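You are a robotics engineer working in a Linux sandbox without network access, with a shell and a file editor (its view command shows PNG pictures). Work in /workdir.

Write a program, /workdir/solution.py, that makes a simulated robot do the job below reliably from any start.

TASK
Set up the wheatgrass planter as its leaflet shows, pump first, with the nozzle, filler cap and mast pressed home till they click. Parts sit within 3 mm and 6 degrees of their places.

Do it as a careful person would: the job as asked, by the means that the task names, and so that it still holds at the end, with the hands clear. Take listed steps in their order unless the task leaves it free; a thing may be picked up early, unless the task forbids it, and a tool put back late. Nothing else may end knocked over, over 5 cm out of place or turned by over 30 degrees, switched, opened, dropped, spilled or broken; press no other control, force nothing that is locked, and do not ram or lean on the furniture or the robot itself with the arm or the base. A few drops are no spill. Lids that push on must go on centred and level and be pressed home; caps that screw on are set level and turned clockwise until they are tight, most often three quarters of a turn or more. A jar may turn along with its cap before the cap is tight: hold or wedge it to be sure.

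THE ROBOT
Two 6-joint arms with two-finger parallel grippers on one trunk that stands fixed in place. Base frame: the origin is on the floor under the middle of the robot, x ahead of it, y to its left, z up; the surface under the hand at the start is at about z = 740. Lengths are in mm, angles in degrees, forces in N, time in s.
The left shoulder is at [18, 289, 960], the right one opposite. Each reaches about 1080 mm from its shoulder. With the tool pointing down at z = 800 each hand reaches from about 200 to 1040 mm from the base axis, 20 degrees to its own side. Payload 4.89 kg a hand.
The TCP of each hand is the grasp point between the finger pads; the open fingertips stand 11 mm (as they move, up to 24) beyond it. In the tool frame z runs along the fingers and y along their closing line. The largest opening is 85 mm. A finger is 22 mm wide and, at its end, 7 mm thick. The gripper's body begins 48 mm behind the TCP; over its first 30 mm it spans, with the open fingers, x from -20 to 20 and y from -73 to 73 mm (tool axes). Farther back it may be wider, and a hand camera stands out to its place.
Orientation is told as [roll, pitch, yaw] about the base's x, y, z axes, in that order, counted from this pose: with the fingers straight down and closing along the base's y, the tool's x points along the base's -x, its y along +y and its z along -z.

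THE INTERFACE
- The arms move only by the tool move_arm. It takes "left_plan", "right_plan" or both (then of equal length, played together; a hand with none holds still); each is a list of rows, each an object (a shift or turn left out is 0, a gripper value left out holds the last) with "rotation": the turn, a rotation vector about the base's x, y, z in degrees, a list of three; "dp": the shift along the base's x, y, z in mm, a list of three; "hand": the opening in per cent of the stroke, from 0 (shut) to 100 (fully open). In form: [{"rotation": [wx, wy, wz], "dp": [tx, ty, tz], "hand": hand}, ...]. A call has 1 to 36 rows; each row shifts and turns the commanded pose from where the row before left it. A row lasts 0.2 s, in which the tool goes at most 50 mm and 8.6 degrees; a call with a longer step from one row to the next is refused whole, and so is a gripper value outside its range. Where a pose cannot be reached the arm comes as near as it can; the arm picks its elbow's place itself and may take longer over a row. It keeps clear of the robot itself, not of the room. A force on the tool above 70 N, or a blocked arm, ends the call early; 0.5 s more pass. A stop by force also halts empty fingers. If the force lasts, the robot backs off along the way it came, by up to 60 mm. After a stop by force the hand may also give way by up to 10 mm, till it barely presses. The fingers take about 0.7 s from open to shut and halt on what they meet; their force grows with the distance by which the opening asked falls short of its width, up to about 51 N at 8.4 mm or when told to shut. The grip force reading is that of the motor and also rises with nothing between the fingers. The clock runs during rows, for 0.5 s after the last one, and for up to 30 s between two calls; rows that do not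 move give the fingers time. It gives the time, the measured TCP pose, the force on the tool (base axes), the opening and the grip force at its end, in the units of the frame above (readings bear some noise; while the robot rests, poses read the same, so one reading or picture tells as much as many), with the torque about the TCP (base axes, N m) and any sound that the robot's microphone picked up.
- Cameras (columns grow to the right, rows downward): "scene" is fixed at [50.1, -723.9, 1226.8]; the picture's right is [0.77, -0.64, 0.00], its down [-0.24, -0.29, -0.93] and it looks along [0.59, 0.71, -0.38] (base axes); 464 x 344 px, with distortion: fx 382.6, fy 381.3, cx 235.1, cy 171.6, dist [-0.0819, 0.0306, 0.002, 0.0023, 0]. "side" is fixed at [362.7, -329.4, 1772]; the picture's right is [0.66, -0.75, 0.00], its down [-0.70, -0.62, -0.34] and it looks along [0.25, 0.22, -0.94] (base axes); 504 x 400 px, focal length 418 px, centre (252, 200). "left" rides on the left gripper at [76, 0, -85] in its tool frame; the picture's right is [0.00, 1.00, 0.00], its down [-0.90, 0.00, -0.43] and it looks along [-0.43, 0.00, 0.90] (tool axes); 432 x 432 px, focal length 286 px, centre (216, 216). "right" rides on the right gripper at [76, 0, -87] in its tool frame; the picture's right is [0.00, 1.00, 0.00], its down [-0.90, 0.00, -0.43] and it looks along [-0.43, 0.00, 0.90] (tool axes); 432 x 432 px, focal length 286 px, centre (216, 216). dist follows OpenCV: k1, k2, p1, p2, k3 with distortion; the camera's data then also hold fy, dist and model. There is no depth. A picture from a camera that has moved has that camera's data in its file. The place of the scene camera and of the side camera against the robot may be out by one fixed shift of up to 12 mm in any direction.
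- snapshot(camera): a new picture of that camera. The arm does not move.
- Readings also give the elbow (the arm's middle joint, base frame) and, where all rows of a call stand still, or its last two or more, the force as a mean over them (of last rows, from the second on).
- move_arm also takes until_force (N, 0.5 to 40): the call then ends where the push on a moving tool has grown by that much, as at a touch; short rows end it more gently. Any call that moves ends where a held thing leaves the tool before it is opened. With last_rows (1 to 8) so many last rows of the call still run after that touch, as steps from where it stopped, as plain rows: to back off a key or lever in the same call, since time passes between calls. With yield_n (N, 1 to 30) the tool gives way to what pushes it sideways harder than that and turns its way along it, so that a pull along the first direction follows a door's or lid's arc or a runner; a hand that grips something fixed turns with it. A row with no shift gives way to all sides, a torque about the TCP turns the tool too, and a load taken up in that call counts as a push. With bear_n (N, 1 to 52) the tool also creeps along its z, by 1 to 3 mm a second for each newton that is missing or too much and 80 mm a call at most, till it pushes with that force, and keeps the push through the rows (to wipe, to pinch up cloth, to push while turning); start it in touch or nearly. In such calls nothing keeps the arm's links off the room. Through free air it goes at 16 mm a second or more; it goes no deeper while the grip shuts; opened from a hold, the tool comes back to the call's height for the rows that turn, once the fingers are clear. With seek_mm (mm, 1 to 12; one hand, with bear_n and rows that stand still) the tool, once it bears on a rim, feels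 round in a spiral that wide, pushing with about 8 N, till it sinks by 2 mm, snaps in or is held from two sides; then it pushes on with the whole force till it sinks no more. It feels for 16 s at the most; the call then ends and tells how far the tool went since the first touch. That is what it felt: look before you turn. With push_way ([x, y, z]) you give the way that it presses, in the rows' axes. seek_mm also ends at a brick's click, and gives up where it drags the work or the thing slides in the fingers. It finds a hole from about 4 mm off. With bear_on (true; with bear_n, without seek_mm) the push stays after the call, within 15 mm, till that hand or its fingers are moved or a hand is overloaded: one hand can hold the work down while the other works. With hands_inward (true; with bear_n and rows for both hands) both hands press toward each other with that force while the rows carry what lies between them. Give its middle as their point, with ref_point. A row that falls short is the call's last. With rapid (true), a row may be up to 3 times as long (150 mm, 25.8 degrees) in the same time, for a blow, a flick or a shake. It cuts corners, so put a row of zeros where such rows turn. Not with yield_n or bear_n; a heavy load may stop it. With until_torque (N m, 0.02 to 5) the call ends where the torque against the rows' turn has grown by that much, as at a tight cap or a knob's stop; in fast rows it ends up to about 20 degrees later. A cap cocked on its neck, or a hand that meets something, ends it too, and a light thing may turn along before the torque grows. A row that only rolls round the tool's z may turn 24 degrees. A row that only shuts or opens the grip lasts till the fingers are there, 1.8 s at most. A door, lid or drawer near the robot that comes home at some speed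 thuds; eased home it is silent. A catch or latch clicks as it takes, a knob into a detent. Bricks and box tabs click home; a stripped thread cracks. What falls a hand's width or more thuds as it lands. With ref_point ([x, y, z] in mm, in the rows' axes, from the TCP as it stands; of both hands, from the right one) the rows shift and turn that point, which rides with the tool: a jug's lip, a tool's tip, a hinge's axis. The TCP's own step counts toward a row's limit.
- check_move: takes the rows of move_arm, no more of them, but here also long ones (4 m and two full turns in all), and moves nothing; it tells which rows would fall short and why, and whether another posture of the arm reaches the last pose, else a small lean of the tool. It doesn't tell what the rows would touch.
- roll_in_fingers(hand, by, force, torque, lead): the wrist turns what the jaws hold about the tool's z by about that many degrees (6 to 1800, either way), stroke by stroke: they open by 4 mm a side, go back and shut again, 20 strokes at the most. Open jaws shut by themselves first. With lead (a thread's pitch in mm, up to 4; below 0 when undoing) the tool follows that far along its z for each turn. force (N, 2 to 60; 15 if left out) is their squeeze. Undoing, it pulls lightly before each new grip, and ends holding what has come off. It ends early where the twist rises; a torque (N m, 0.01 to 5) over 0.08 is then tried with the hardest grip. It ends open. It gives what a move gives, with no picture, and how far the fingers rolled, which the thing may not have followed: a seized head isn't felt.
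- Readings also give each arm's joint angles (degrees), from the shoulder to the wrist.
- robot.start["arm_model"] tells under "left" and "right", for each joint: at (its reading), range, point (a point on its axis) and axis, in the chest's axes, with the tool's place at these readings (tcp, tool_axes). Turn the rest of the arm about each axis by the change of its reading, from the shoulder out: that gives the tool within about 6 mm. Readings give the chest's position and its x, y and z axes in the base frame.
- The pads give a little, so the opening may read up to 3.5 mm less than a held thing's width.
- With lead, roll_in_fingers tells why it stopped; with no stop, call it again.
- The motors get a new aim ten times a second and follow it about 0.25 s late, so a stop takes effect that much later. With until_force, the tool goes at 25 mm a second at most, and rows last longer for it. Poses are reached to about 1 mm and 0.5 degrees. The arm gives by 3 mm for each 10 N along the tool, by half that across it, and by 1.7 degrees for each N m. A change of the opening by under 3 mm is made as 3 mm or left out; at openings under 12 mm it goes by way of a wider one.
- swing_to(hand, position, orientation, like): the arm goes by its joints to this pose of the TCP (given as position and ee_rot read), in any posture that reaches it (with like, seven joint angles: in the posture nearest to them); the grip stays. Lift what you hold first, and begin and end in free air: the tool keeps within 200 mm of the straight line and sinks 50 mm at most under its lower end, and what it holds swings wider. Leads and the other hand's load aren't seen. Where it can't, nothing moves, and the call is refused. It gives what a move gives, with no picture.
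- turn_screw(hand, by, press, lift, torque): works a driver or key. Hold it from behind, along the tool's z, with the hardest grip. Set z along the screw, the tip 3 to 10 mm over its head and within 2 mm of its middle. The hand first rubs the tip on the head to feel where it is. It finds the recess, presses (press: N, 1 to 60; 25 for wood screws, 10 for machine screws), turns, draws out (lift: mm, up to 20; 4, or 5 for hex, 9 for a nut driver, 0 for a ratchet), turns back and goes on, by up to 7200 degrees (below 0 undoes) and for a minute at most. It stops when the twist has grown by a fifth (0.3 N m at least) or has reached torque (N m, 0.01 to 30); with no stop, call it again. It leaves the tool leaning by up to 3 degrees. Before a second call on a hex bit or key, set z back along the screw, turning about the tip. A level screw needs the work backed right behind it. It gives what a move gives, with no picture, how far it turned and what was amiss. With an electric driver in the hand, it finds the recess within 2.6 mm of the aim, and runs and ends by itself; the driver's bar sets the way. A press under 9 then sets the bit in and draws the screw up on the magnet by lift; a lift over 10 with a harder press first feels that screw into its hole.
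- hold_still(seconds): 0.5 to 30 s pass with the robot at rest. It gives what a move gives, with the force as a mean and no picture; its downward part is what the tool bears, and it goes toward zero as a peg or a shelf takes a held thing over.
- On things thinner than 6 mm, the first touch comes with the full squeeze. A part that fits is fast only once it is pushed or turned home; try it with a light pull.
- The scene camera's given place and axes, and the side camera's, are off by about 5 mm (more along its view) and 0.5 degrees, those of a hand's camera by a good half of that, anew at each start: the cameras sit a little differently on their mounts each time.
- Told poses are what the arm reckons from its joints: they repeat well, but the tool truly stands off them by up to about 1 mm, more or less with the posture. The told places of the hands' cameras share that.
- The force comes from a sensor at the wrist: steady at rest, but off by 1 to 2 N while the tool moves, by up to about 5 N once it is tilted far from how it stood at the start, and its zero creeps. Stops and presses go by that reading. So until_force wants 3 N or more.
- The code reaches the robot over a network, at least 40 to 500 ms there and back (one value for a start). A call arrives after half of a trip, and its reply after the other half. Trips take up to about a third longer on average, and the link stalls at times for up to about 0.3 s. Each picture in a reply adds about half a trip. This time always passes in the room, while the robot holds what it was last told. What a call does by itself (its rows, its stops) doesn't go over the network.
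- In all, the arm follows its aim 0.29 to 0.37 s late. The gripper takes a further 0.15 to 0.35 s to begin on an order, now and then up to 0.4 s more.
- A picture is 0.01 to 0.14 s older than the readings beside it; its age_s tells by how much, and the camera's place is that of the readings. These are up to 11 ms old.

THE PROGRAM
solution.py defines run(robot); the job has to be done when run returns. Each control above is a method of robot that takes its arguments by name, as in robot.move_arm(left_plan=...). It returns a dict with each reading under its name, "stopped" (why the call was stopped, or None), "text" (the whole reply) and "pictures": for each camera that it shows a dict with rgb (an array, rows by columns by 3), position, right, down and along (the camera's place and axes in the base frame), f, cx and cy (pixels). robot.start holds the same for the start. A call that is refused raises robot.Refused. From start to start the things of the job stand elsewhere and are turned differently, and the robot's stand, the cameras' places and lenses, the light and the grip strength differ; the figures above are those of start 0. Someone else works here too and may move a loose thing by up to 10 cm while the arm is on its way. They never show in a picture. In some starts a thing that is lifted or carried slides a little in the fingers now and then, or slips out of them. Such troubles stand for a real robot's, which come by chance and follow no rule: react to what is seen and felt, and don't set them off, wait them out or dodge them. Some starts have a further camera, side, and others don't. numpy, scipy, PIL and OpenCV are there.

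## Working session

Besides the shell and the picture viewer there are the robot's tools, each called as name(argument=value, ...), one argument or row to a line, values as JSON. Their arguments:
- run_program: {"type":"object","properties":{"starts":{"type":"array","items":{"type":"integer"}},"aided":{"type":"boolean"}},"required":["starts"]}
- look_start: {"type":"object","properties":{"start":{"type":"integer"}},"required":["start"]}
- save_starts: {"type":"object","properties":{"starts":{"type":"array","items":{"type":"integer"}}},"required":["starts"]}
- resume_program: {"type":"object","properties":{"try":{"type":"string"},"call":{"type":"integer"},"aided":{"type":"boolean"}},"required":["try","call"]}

Start 0 reads:
time: 0.0
left_position: [546.2, 124.5, 1063.6]
left_ee_rot: [0.0, 0.0, 0.1]
left_ft_force: [0.0, 0.0, 0.0]
left_ft_torque: [0.0, 0.0, 0.0]
left_grip_width: 85.2
left_finger_force: 0.0
left_joint angles: [17.7, 9.3, 0.0, 91.6, 100.9, 90.0, 17.7]
left_elbow: [123.0, 393.1, 1379.1]
right_position: [570.9, -425.7, 1007.9]
right_ee_rot: [0.0, 0.2, 0.3]
right_ft_force: [0.0, 0.0, 0.0]
right_ft_torque: [0.0, 0.0, 0.0]
right_grip_width: 85.2
right_finger_force: 0.0
right_joint angles: [-15.8, 3.4, 0.0, 106.6, 109.8, 90.0, -16.1]
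right_elbow: [86.1, -420.0, 1383.9]
chest position: [0.0, 0.1, 960.0]
chest axes: [[1.0, 0.0004, 0.0], [-0.0004, 1.0, 0.0], [0.0, 0.0, 1.0]]
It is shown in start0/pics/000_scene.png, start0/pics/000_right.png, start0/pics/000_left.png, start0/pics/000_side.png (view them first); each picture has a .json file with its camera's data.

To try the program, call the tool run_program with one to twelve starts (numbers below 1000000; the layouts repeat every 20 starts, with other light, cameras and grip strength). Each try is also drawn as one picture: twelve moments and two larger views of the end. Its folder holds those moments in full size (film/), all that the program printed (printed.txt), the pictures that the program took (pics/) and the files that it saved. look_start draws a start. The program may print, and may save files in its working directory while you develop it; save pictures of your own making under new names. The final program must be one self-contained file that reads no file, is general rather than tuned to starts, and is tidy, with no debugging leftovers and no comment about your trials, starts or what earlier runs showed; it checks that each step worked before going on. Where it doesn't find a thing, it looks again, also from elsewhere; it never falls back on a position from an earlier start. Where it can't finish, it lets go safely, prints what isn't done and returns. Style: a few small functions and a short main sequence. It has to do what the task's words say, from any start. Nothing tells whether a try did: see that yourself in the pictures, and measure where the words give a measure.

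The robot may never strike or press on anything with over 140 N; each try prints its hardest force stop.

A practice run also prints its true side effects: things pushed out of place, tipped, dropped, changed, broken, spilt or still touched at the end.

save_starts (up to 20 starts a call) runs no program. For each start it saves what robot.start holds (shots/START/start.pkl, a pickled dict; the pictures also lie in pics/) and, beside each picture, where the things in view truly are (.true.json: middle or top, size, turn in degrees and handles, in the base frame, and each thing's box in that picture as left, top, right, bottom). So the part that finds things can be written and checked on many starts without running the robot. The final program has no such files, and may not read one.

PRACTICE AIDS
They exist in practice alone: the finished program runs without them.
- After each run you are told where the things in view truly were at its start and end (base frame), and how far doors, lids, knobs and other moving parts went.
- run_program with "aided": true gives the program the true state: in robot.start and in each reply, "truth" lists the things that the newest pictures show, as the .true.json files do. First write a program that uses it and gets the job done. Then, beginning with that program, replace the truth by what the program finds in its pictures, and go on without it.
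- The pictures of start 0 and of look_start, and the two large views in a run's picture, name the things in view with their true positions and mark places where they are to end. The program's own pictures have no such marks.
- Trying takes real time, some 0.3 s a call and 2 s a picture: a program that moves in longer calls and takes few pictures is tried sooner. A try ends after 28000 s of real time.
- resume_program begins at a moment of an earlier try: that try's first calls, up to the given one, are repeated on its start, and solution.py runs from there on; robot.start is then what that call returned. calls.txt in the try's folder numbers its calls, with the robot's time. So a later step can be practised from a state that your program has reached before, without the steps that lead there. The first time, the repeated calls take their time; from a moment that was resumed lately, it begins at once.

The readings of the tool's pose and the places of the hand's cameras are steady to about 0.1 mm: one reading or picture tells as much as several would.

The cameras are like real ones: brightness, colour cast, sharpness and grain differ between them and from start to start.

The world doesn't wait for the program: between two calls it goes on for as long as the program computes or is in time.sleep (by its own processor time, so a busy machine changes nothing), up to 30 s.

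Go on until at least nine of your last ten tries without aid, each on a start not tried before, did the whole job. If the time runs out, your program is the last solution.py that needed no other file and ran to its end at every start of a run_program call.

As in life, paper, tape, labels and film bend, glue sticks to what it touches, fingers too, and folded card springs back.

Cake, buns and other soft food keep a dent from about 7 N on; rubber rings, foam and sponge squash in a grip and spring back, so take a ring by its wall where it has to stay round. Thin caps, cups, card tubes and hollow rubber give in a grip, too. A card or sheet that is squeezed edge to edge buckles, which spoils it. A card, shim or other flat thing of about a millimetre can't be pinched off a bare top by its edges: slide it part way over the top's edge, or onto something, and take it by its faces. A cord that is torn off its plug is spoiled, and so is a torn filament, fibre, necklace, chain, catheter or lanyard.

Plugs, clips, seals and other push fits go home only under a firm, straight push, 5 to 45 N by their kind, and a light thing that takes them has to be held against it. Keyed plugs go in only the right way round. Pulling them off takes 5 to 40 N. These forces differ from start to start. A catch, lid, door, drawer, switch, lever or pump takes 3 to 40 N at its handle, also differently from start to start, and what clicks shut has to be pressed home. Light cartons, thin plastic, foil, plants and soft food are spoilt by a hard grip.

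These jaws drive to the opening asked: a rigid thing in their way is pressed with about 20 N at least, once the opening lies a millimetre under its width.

```bash
cd /workdir; ls -laR . | head -60; cat start0/pics/*.json | head -150; nproc; free -g
```

```text
.:
total 16
drwxr-xr-x  4 agent agent 4096 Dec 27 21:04 .
drwxr-xr-x 22 root  root  4096 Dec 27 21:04 ..
drwxr-xr-x  2 agent agent 4096 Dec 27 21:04 pics
drwxr-xr-x  3 agent agent 4096 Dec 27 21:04 start0

./pics:
total 8
drwxr-xr-x 2 agent agent 4096 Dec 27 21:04 .
drwxr-xr-x 4 agent agent 4096 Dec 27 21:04 ..

./start0:
total 12
drwxr-xr-x 3 agent agent 4096 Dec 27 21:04 .
drwxr-xr-x 4 agent agent 4096 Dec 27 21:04 ..
drwxr-xr-x 2 agent agent 4096 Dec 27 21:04 pics

./start0/pics:
total 1160
drwxr-xr-x 2 agent agent   4096 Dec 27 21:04 .
drwxr-xr-x 3 agent agent   4096 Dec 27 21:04 ..
-rw-r--r-- 1 agent agent    192 Jan  1  1970 000_left.json
-rw-r--r-- 1 agent agent 277282 Jan  1  1970 000_left.png
-rw-r--r-- 1 agent agent    194 Jan  1  1970 000_right.json
-rw-r--r-- 1 agent agent 256113 Jan  1  1970 000_right.png
-rw-r--r-- 1 agent agent    270 Jan  1  1970 000_scene.json
-rw-r--r-- 1 agent agent 271250 Jan  1  1970 000_scene.png
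-rw-r--r-- 1 agent agent    196 Jan  1  1970 000_side.json
-rw-r--r-- 1 agent agent 349268 Jan  1  1970 000_side.png
{"position": [471.0, 124.6, 1148.7], "right": [-0.0014, 1.0, 0.0003], "down": [0.9026, 0.0011, 0.4304], "along": [0.4304, 0.0008, -0.9026], "f": 286.0, "cx": 216.0, "cy": 216.0, "age_s": 0.02}{"position": [495.3, -425.2, 1094.7], "right": [-0.0044, 1.0, 0.0005], "down": [0.9037, 0.0037, 0.4281], "along": [0.4281, 0.0023, -0.9038], "f": 286.0, "cx": 216.0, "cy": 216.0, "age_s": 0.015}{"position": [50.1, -723.9, 1226.8], "right": [0.7702, -0.6378, 0.0], "down": [-0.2423, -0.2927, -0.925], "along": [0.5899, 0.7125, -0.38], "f": 382.6, "cx": 235.1, "cy": 171.6, "fy": 381.3, "dist": [-0.0819, 0.0306, 0.002, 0.0023, 0], "model": "radial", "age_s": 0.044}{"position": [362.7, -329.4, 1772.0], "right": [0.6635, -0.7482, 0.0], "down": [-0.7043, -0.6245, -0.3376], "along": [0.2526, 0.224, -0.9413], "f": 417.9, "cx": 252.0, "cy": 200.0, "age_s": 0.044}2
               total        used        free      shared  buff/cache   available
Mem:               3           0           3           0           0           3
Swap:              0           0           0
```

View /workdir/start0/pics/000_scene.png

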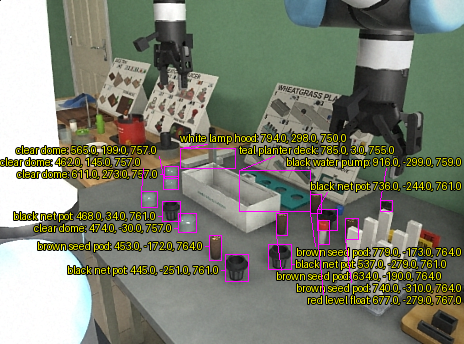

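View /workdir/start0/pics/000_right.png

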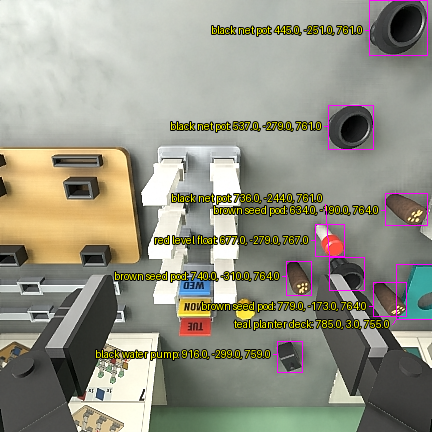

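View /workdir/start0/pics/000_left.png

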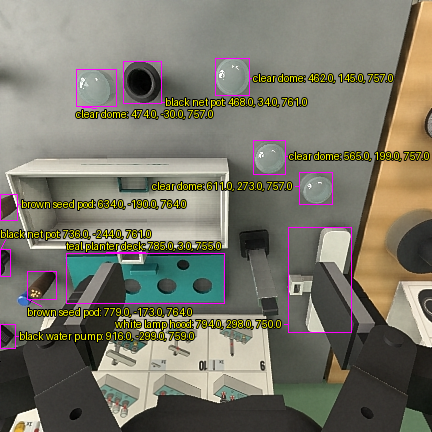

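View /workdir/start0/pics/000_side.png

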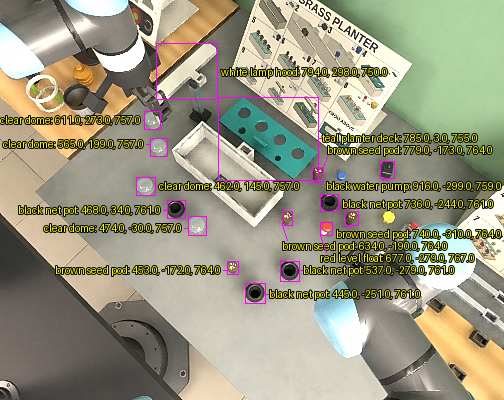

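save_starts(
  starts=[0,1,2,3,4,5,6,7,8,9,10,11,12,13,14,15,16,17,18,19],
)

```text
shots/0: start.pkl, pics/000_scene.true.json, pics/000_right.true.json, pics/000_left.true.json, pics/000_side.true.json
shots/1: start.pkl, pics/000_scene.true.json, pics/000_right.true.json, pics/000_left.true.json, pics/000_side.true.json
shots/2: start.pkl, pics/000_scene.true.json, pics/000_right.true.json, pics/000_left.true.json, pics/000_side.true.json
shots/3: start.pkl, pics/000_scene.true.json, pics/000_right.true.json, pics/000_left.true.json, pics/000_side.true.json
shots/4: start.pkl, pics/000_scene.true.json, pics/000_right.true.json, pics/000_left.true.json, pics/000_side.true.json
shots/5: start.pkl, pics/000_scene.true.json, pics/000_right.true.json, pics/000_left.true.json, pics/000_side.true.json
shots/6: start.pkl, pics/000_scene.true.json, pics/000_right.true.json, pics/000_left.true.json, pics/000_side.true.json
shots/7: start.pkl, pics/000_scene.true.json, pics/000_right.true.json, pics/000_left.true.json, pics/000_side.true.json
shots/8: start.pkl, pics/000_scene.true.json, pics/000_right.true.json, pics/000_left.true.json, pics/000_side.true.json
shots/9: start.pkl, pics/000_scene.true.json, pics/000_right.true.json, pics/000_left.true.json, pics/000_side.true.json
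shots/10: start.pkl, pics/000_scene.true.json, pics/000_right.true.json, pics/000_left.true.json, pics/000_side.true.json
shots/11: start.pkl, pics/000_scene.true.json, pics/000_right.true.json, pics/000_left.true.json, pics/000_side.true.json
shots/12: start.pkl, pics/000_scene.true.json, pics/000_right.true.json, pics/000_left.true.json, pics/000_side.true.json
shots/13: start.pkl, pics/000_scene.true.json, pics/000_right.true.json, pics/000_left.true.json, pics/000_side.true.json
shots/14: start.pkl, pics/000_scene.true.json, pics/000_right.true.json, pics/000_left.true.json, pics/000_side.true.json
shots/15: start.pkl, pics/000_scene.true.json, pics/000_right.true.json, pics/000_left.true.json, pics/000_side.true.json
shots/16: start.pkl, pics/000_scene.true.json, pics/000_right.true.json, pics/000_left.true.json, pics/000_side.true.json
shots/17: start.pkl, pics/000_scene.true.json, pics/000_right.true.json, pics/000_left.true.json, pics/000_side.true.json
shots/18: start.pkl, pics/000_scene.true.json, pics/000_right.true.json, pics/000_left.true.json, pics/000_side.true.json
shots/19: start.pkl, pics/000_scene.true.json, pics/000_right.true.json, pics/000_left.true.json, pics/000_side.true.json
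```

```bash
cd /workdir; ls -R shots | head -40; cat shots/0/pics/*side.true.json; python3 -c "import sys,cv2,scipy,numpy;print(sys.version,cv2.__version__,scipy.__version__,numpy.__version__)"; pip list 2>/dev/null
```

```text
shots:
0
1
10
11
12
13
14
15
16
17
18
19
2
3
4
5
6
7
8
9

shots/0:
pics
start.pkl

shots/0/pics:
000_left.json
000_left.png
000_left.true.json
000_right.json
000_right.png
000_right.true.json
000_scene.json
000_scene.png
000_scene.true.json
000_side.json
000_side.png
000_side.true.json

{"time_s": 0.0, "things": [{"name": "black water pump", "centre": [916.0, -299.0, 759.0], "size": [36.0, 26.0, 38.0], "yaw": 27.0, "tilt": 0, "foot_top_z": [740.0, 778.0], "box": [380, 161, 394, 178]}, {"name": "teal planter deck", "centre": [785.0, 3.0, 755.0], "size": [270.0, 102.0, 30.0], "yaw": -89.0, "tilt": 0, "foot_top_z": [740.0, 770.0], "box": [218, 97, 318, 180]}, {"name": "black net pot", "centre": [468.0, 34.0, 761.0], "size": [46.0, 46.0, 43.0], "yaw": 0.0, "tilt": 0, "foot_top_z": [740.0, 783.0], "box": [167, 200, 185, 218]}, {"name": "brown seed pod", "centre": [779.0, -173.0, 764.0], "size": [26.0, 26.0, 49.0], "yaw": -129.0, "tilt": 0, "foot_top_z": [740.0, 789.0], "box": [312, 167, 323, 182]}, {"name": "clear dome", "centre": [474.0, -30.0, 757.0], "size": [42.0, 42.0, 34.0], "yaw": -103.0, "tilt": 0, "foot_top_z": [740.0, 774.0], "box": [188, 216, 206, 235]}, {"name": "black net pot", "centre": [445.0, -251.0, 761.0], "size": [46.0, 46.0, 43.0], "yaw": 84.0, "tilt": 0, "foot_top_z": [740.0, 783.0], "box": [245, 283, 265, 303]}, {"name": "brown seed pod", "centre": [453.0, -172.0, 764.0], "size": [26.0, 26.0, 49.0], "yaw": 107.0, "tilt": 0, "foot_top_z": [740.0, 789.0], "box": [227, 261, 238, 274]}, {"name": "clear dome", "centre": [611.0, 273.0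, 757.0], "size": [42.0, 42.0, 34.0], "yaw": -12.0, "tilt": 0, "foot_top_z": [740.0, 774.0], "box": [144, 111, 160, 129]}, {"name": "black net pot", "centre": [537.0, -279.0, 761.0], "size": [46.0, 46.0, 43.0], "yaw": -142.0, "tilt": 0, "foot_top_z": [740.0, 783.0], "box": [280, 261, 299, 281]}, {"name": "brown seed pod", "centre": [634.0, -190.0, 764.0], "size": [26.0, 26.0, 49.0], "yaw": 69.0, "tilt": 0, "foot_top_z": [740.0, 789.0], "box": [282, 211, 292, 225]}, {"name": "clear dome", "centre": [462.0, 145.0, 757.0], "size": [42.0, 42.0, 34.0], "yaw": 100.0, "tilt": 0, "foot_top_z": [740.0, 774.0], "box": [136, 177, 155, 195]}, {"name": "black net pot", "centre": [736.0, -244.0, 761.0], "size": [46.0, 46.0, 43.0], "yaw": 17.0, "tilt": 0, "foot_top_z": [740.0, 783.0], "box": [320, 194, 338, 211]}, {"name": "brown seed pod", "centre": [740.0, -310.0, 764.0], "size": [26.0, 26.0, 49.0], "yaw": -84.0, "tilt": 0, "foot_top_z": [740.0, 789.0], "box": [345, 211, 358, 225]}, {"name": "clear dome", "centre": [565.0, 199.0, 757.0], "size": [42.0, 42.0, 34.0], "yaw": -98.0, "tilt": 0, "foot_top_z": [740.0, 774.0], "box": [150, 138, 167, 156]}, {"name": "red level float", "centre": [677.0, -279.0, 767.0], "size": [23.0, 23.0, 54.0], "yaw": -80.0, "tilt": 0, "foot_top_z": [740.0, 794.0], "box": [320, 222, 332, 235]}, {"name": "white lamp hood", "centre": [794.0, 298.0, 750.0], "size": [220.0, 87.0, 21.0], "yaw": -180.0, "tilt": 0, "foot_top_z": [740.0, 761.0], "box": [156, 43, 217, 99]}]}3.13.15 (main, Aug  5 2026, 12:25:43) [GCC 15.3.0] 4.12.0 1.16.1 2.3.5
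```

```bash
cd /workdir; cat > show_truth.py <<'E'
import json,glob,sys
for s in range(20):
    seen={}
    cams=[]
    for f in sorted(glob.glob(f'shots/{s}/pics/*.true.json')):
        cams.append(f.split('_')[-1].split('.')[0])
        for t in json.load(open(f))['things']:
            seen[(t['name'],tuple(t['centre']))]=t
    print('START',s,cams)
    if s in map(int,sys.argv[1:]):
      for k in sorted(seen):
        t=dict(seen[k]); t.pop('box',None)
        print('   ',t)
E
python3 show_truth.py 0 1; python3 -c "
import pickle
s=pickle.load(open('shots/0/start.pkl','rb'))
for k,v in s.items():
    if k=='pictures':
        for c,p in v.items(): print(c,{a:(b.shape if a=='rgb' else b) for a,b in p.items()})
    else: print(k,':',v)
"
```

```text
START 0 ['left', 'right', 'scene', 'side']
    {'name': 'black net pot', 'centre': [445.0, -251.0, 761.0], 'size': [46.0, 46.0, 43.0], 'yaw': 84.0, 'tilt': 0, 'foot_top_z': [740.0, 783.0]}
    {'name': 'black net pot', 'centre': [468.0, 34.0, 761.0], 'size': [46.0, 46.0, 43.0], 'yaw': 0.0, 'tilt': 0, 'foot_top_z': [740.0, 783.0]}
    {'name': 'black net pot', 'centre': [537.0, -279.0, 761.0], 'size': [46.0, 46.0, 43.0], 'yaw': -142.0, 'tilt': 0, 'foot_top_z': [740.0, 783.0]}
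    {'name': 'black net pot', 'centre': [736.0, -244.0, 761.0], 'size': [46.0, 46.0, 43.0], 'yaw': 17.0, 'tilt': 0, 'foot_top_z': [740.0, 783.0]}
    {'name': 'black water pump', 'centre': [916.0, -299.0, 759.0], 'size': [36.0, 26.0, 38.0], 'yaw': 27.0, 'tilt': 0, 'foot_top_z': [740.0, 778.0]}
    {'name': 'brown seed pod', 'centre': [453.0, -172.0, 764.0], 'size': [26.0, 26.0, 49.0], 'yaw': 107.0, 'tilt': 0, 'foot_top_z': [740.0, 789.0]}
    {'name': 'brown seed pod', 'centre': [634.0, -190.0, 764.0], 'size': [26.0, 26.0, 49.0], 'yaw': 69.0, 'tilt': 0, 'foot_top_z': [740.0, 789.0]}
    {'name': 'brown seed pod', 'centre': [740.0, -310.0, 764.0], 'size': [26.0, 26.0, 49.0], 'yaw': -84.0, 'tilt': 0, 'foot_top_z': [740.0, 789.0]}
    {'name': 'brown seed pod', 'centre': [779.0, -173.0, 764.0], 'size': [26.0, 26.0, 49.0], 'yaw': -129.0, 'tilt': 0, 'foot_top_z': [740.0, 789.0]}
    {'name': 'clear dome', 'centre': [462.0, 145.0, 757.0], 'size': [42.0, 42.0, 34.0], 'yaw': 100.0, 'tilt': 0, 'foot_top_z': [740.0, 774.0]}
    {'name': 'clear dome', 'centre': [474.0, -30.0, 757.0], 'size': [42.0, 42.0, 34.0], 'yaw': -103.0, 'tilt': 0, 'foot_top_z': [740.0, 774.0]}
    {'name': 'clear dome', 'centre': [565.0, 199.0, 757.0], 'size': [42.0, 42.0, 34.0], 'yaw': -98.0, 'tilt': 0, 'foot_top_z': [740.0, 774.0]}
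    {'name': 'clear dome', 'centre': [611.0, 273.0, 757.0], 'size': [42.0, 42.0, 34.0], 'yaw': -12.0, 'tilt': 0, 'foot_top_z': [740.0, 774.0]}
    {'name': 'red level float', 'centre': [677.0, -279.0, 767.0], 'size': [23.0, 23.0, 54.0], 'yaw': -80.0, 'tilt': 0, 'foot_top_z': [740.0, 794.0]}
    {'name': 'teal planter deck', 'centre': [785.0, 3.0, 755.0], 'size': [270.0, 102.0, 30.0], 'yaw': -89.0, 'tilt': 0, 'foot_top_z': [740.0, 770.0]}
    {'name': 'white lamp hood', 'centre': [794.0, 298.0, 750.0], 'size': [220.0, 87.0, 21.0], 'yaw': -180.0, 'tilt': 0, 'foot_top_z': [740.0, 761.0]}
START 1 ['left', 'right', 'scene', 'side']
    {'name': 'black net pot', 'centre': [382.0, -26.0, 761.0], 'size': [46.0, 46.0, 43.0], 'yaw': 130.0, 'tilt': 0, 'foot_top_z': [740.0, 783.0]}
    {'name': 'black net pot', 'centre': [393.0, -263.0, 761.0], 'size': [46.0, 46.0, 43.0], 'yaw': -44.0, 'tilt': 0, 'foot_top_z': [740.0, 783.0]}
    {'name': 'black net pot', 'centre': [467.0, -2.0, 761.0], 'size': [46.0, 46.0, 43.0], 'yaw': -3.0, 'tilt': 0, 'foot_top_z': [740.0, 783.0]}
    {'name': 'black net pot', 'centre': [537.0, -247.0, 761.0], 'size': [46.0, 46.0, 43.0], 'yaw': -44.0, 'tilt': 0, 'foot_top_z': [740.0, 783.0]}
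    {'name': 'black water pump', 'centre': [838.0, -163.0, 759.0], 'size': [36.0, 26.0, 38.0], 'yaw': -121.0, 'tilt': 0, 'foot_top_z': [740.0, 778.0]}
    {'name': 'brown seed pod', 'centre': [438.0, -168.0, 764.0], 'size': [26.0, 26.0, 49.0], 'yaw': -89.0, 'tilt': 0, 'foot_top_z': [740.0, 789.0]}
    {'name': 'brown seed pod', 'centre': [657.0, -273.0, 764.0], 'size': [26.0, 26.0, 49.0], 'yaw': -47.0, 'tilt': 0, 'foot_top_z': [740.0, 789.0]}
    {'name': 'brown seed pod', 'centre': [658.0, -186.0, 764.0], 'size': [26.0, 26.0, 49.0], 'yaw': 69.0, 'tilt': 0, 'foot_top_z': [740.0, 789.0]}
    {'name': 'brown seed pod', 'centre': [856.0, -240.0, 764.0], 'size': [26.0, 26.0, 49.0], 'yaw': -101.0, 'tilt': 0, 'foot_top_z': [740.0, 789.0]}
    {'name': 'clear dome', 'centre': [365.0, 220.0, 757.0], 'size': [42.0, 42.0, 34.0], 'yaw': -108.0, 'tilt': 0, 'foot_top_z': [740.0, 774.0]}
    {'name': 'clear dome', 'centre': [453.0, 86.0, 757.0], 'size': [42.0, 42.0, 34.0], 'yaw': 86.0, 'tilt': 0, 'foot_top_z': [740.0, 774.0]}
    {'name': 'clear dome', 'centre': [597.0, 284.0, 757.0], 'size': [42.0, 42.0, 34.0], 'yaw': -65.0, 'tilt': 0, 'foot_top_z': [740.0, 774.0]}
    {'name': 'clear dome', 'centre': [820.0, 237.0, 757.0], 'size': [42.0, 42.0, 34.0], 'yaw': 111.0, 'tilt': 0, 'foot_top_z': [740.0, 774.0]}
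    {'name': 'red level float', 'centre': [581.0, -173.0, 767.0], 'size': [23.0, 23.0, 54.0], 'yaw': 53.0, 'tilt': 0, 'foot_top_z': [740.0, 794.0]}
    {'name': 'teal planter deck', 'centre': [791.0, 48.0, 755.0], 'size': [270.0, 102.0, 30.0], 'yaw': -96.0, 'tilt': 0, 'foot_top_z': [740.0, 770.0]}
    {'name': 'white lamp hood', 'centre': [870.0, 350.0, 750.0], 'size': [220.0, 87.0, 21.0], 'yaw': -180.0, 'tilt': 0, 'foot_top_z': [740.0, 761.0]}
START 2 ['left', 'right', 'scene', 'side']
START 3 ['left', 'right', 'scene', 'side']
START 4 ['left', 'right', 'scene', 'side']
START 5 ['left', 'right', 'scene', 'side']
START 6 ['left', 'right', 'scene', 'side']
START 7 ['left', 'right', 'scene', 'side']
START 8 ['left', 'right', 'scene', 'side']
START 9 ['left', 'right', 'scene', 'side']
START 10 ['left', 'right', 'scene', 'side']
START 11 ['left', 'right', 'scene', 'side']
START 12 ['left', 'right', 'scene', 'side']
START 13 ['left', 'right', 'scene', 'side']
START 14 ['left', 'right', 'scene', 'side']
START 15 ['left', 'right', 'scene', 'side']
START 16 ['left', 'right', 'scene', 'side']
START 17 ['left', 'right', 'scene', 'side']
START 18 ['left', 'right', 'scene', 'side']
START 19 ['left', 'right', 'scene', 'side']
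stopped : None
text : time: 0.0
left_position: [546.2, 124.5, 1063.6]
left_ee_rot: [0.0, 0.0, 0.1]
left_ft_force: [0.0, 0.0, 0.0]
left_ft_torque: [0.0, 0.0, 0.0]
left_grip_width: 85.2
left_finger_force: 0.0
left_joint angles: [17.7, 9.3, 0.0, 91.6, 100.9, 90.0, 17.7]
left_elbow: [123.0, 393.1, 1379.1]
right_position: [570.9, -425.7, 1007.9]
right_ee_rot: [0.0, 0.2, 0.3]
right_ft_force: [0.0, 0.0, 0.0]
right_ft_torque: [0.0, 0.0, 0.0]
right_grip_width: 85.2
right_finger_force: 0.0
right_joint angles: [-15.8, 3.4, 0.0, 106.6, 109.8, 90.0, -16.1]
right_elbow: [86.1, -420.0, 1383.9]
chest position: [0.0, 0.1, 960.0]
chest axes: [[1.0, 0.0004, 0.0], [-0.0004, 1.0, 0.0], [0.0, 0.0, 1.0]]
time : 0.0
left_position : [546.2, 124.5, 1063.6]
left_ee_rot : [0.0, 0.0, 0.1]
left_ft_force : [0.0, 0.0, 0.0]
left_ft_torque : [0.0, 0.0, 0.0]
left_grip_width : 85.2
left_finger_force : 0.0
left_joint angles : [17.7, 9.3, 0.0, 91.6, 100.9, 90.0, 17.7]
left_elbow : [123.0, 393.1, 1379.1]
right_position : [570.9, -425.7, 1007.9]
right_ee_rot : [0.0, 0.2, 0.3]
right_ft_force : [0.0, 0.0, 0.0]
right_ft_torque : [0.0, 0.0, 0.0]
right_grip_width : 85.2
right_finger_force : 0.0
right_joint angles : [-15.8, 3.4, 0.0, 106.6, 109.8, 90.0, -16.1]
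right_elbow : [86.1, -420.0, 1383.9]
chest position : [0.0, 0.1, 960.0]
chest axes : [[1.0, 0.0004, 0.0], [-0.0004, 1.0, 0.0], [0.0, 0.0, 1.0]]
scene {'position': array([  50.1, -723.9, 1226.8]), 'right': array([ 0.7702, -0.6378,  0.    ]), 'down': array([-0.2423, -0.2927, -0.925 ]), 'along': array([ 0.5899,  0.7125, -0.38  ]), 'f': 382.6, 'cx': 235.1, 'cy': 171.6, 'fy': 381.3, 'dist': array([-0.0819,  0.0306,  0.002 ,  0.0023,  0.    ]), 'model': 'radial', 'age_s': 0.044, 'rgb': (344, 464, 3)}
right {'position': array([ 495.3, -425.2, 1094.7]), 'right': array([-4.4e-03,  1.0e+00,  5.0e-04]), 'down': array([0.9037, 0.0037, 0.4281]), 'along': array([ 0.4281,  0.0023, -0.9038]), 'f': 286.0, 'cx': 216.0, 'cy': 216.0, 'age_s': 0.015, 'rgb': (432, 432, 3)}
left {'position': array([ 471. ,  124.6, 1148.7]), 'right': array([-1.4e-03,  1.0e+00,  3.0e-04]), 'down': array([0.9026, 0.0011, 0.4304]), 'along': array([ 4.304e-01,  8.000e-04, -9.026e-01]), 'f': 286.0, 'cx': 216.0, 'cy': 216.0, 'age_s': 0.02, 'rgb': (432, 432, 3)}
side {'position': array([ 362.7, -329.4, 1772. ]), 'right': array([ 0.6635, -0.7482,  0.    ]), 'down': array([-0.7043, -0.6245, -0.3376]), 'along': array([ 0.2526,  0.224 , -0.9413]), 'f': 417.9, 'cx': 252.0, 'cy': 200.0, 'age_s': 0.044, 'rgb': (400, 504, 3)}
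arm_model : {'left': {'at': [17.67, 9.25, 0.0, 91.62, 100.86, 89.98, 17.7], 'range': [[-170.0, 170.0], [-95.0, 112.0], [0.0, 0.0], [2.0, 164.0], [-66.0, 273.0], [-170.0, 170.0], [-175.0, 175.0]], 'point': [[60.0, 420.0, 0.0], [18.1, 288.5, 0.0], [18.1, 288.5, 0.0], [123.0, 392.6, 419.5], [489.8, 275.8, 345.5], [451.2, 154.7, 345.5], [546.5, 124.4, 245.5]], 'axis': [[0.0, 0.0, -1.0], [0.3035, 0.9528, 0.0], [0.0, 0.0, 0.0], [0.3035, 0.9528, 0.0], [-0.3035, -0.9528, 0.0], [0.9528, -0.3035, -0.0002], [0.0003, 0.0003, 1.0]], 'slides': [False, False, False, False, False, False, False], 'tcp': [546.5, 124.3, 103.4], 'tool_axes': [[-1.0, -0.0005, 0.0003], [-0.0005, 1.0, -0.0003], [-0.0003, -0.0003, -1.0]]}, 'right': {'at': [-15.84, 3.4, 0.0, 106.6, 109.84, 90.05, -16.07], 'range': [[-170.0, 170.0], [-95.0, 112.0], [0.0, 0.0], [2.0, 164.0], [-66.0, 273.0], [-170.0, 170.0], [-175.0, 175.0]], 'point': [[60.0, -420.0, 0.0], [97.7, -287.2, 0.0], [97.7, -287.2, 0.0], [86.2, -420.1, 424.3], [440.5, -520.7, 290.2], [475.2, -398.5, 290.2], [571.1, -425.8, 189.9]], 'axis': [[0.0, 0.0, 1.0], [0.2729, 0.9621, 0.0], [0.0, 0.0, 0.0], [0.2729, 0.9621, 0.0], [-0.2729, -0.9621, 0.0], [-0.962, 0.2729, 0.0028], [-0.003, -0.0001, -1.0]], 'slides': [False, False, False, False, False, False, False], 'tcp': [570.7, -425.8, 47.9], 'tool_axes': [[-1.0, -0.0042, 0.003], [-0.0042, 1.0, 0.0], [-0.003, -0.0001, -1.0]]}}
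```

```bash
cd /workdir; cat > mont.py <<'E'
import sys,cv2,numpy as np
def mont(files,out,cols,scale=1.0):
    ims=[cv2.imread(f) if isinstance(f,str) else f for f in files]
    ims=[cv2.resize(i,None,fx=scale,fy=scale,interpolation=cv2.INTER_CUBIC if scale>1 else cv2.INTER_AREA) for i in ims]
    h=max(i.shape[0] for i in ims); w=max(i.shape[1] for i in ims)
    rows=(len(ims)+cols-1)//cols
    M=np.zeros((rows*h,cols*w,3),np.uint8)
    for k,i in enumerate(ims):
        M[k//cols*h:k//cols*h+i.shape[0],k%cols*w:k%cols*w+i.shape[1]]=i
    cv2.imwrite(out,M)
if __name__=='__main__':
    mont(sys.argv[4:],sys.argv[1],int(sys.argv[2]),float(sys.argv[3]))
E
mkdir -p v; python3 mont.py v/a.png 2 2 shots/0/pics/000_{scene,side,left,right}.png; python3 mont.py v/b.png 4 1 shots/{1,2,3,4,5,6,7,8,9,10,11,12}/pics/000_side.png
```

```text
(no output)
```

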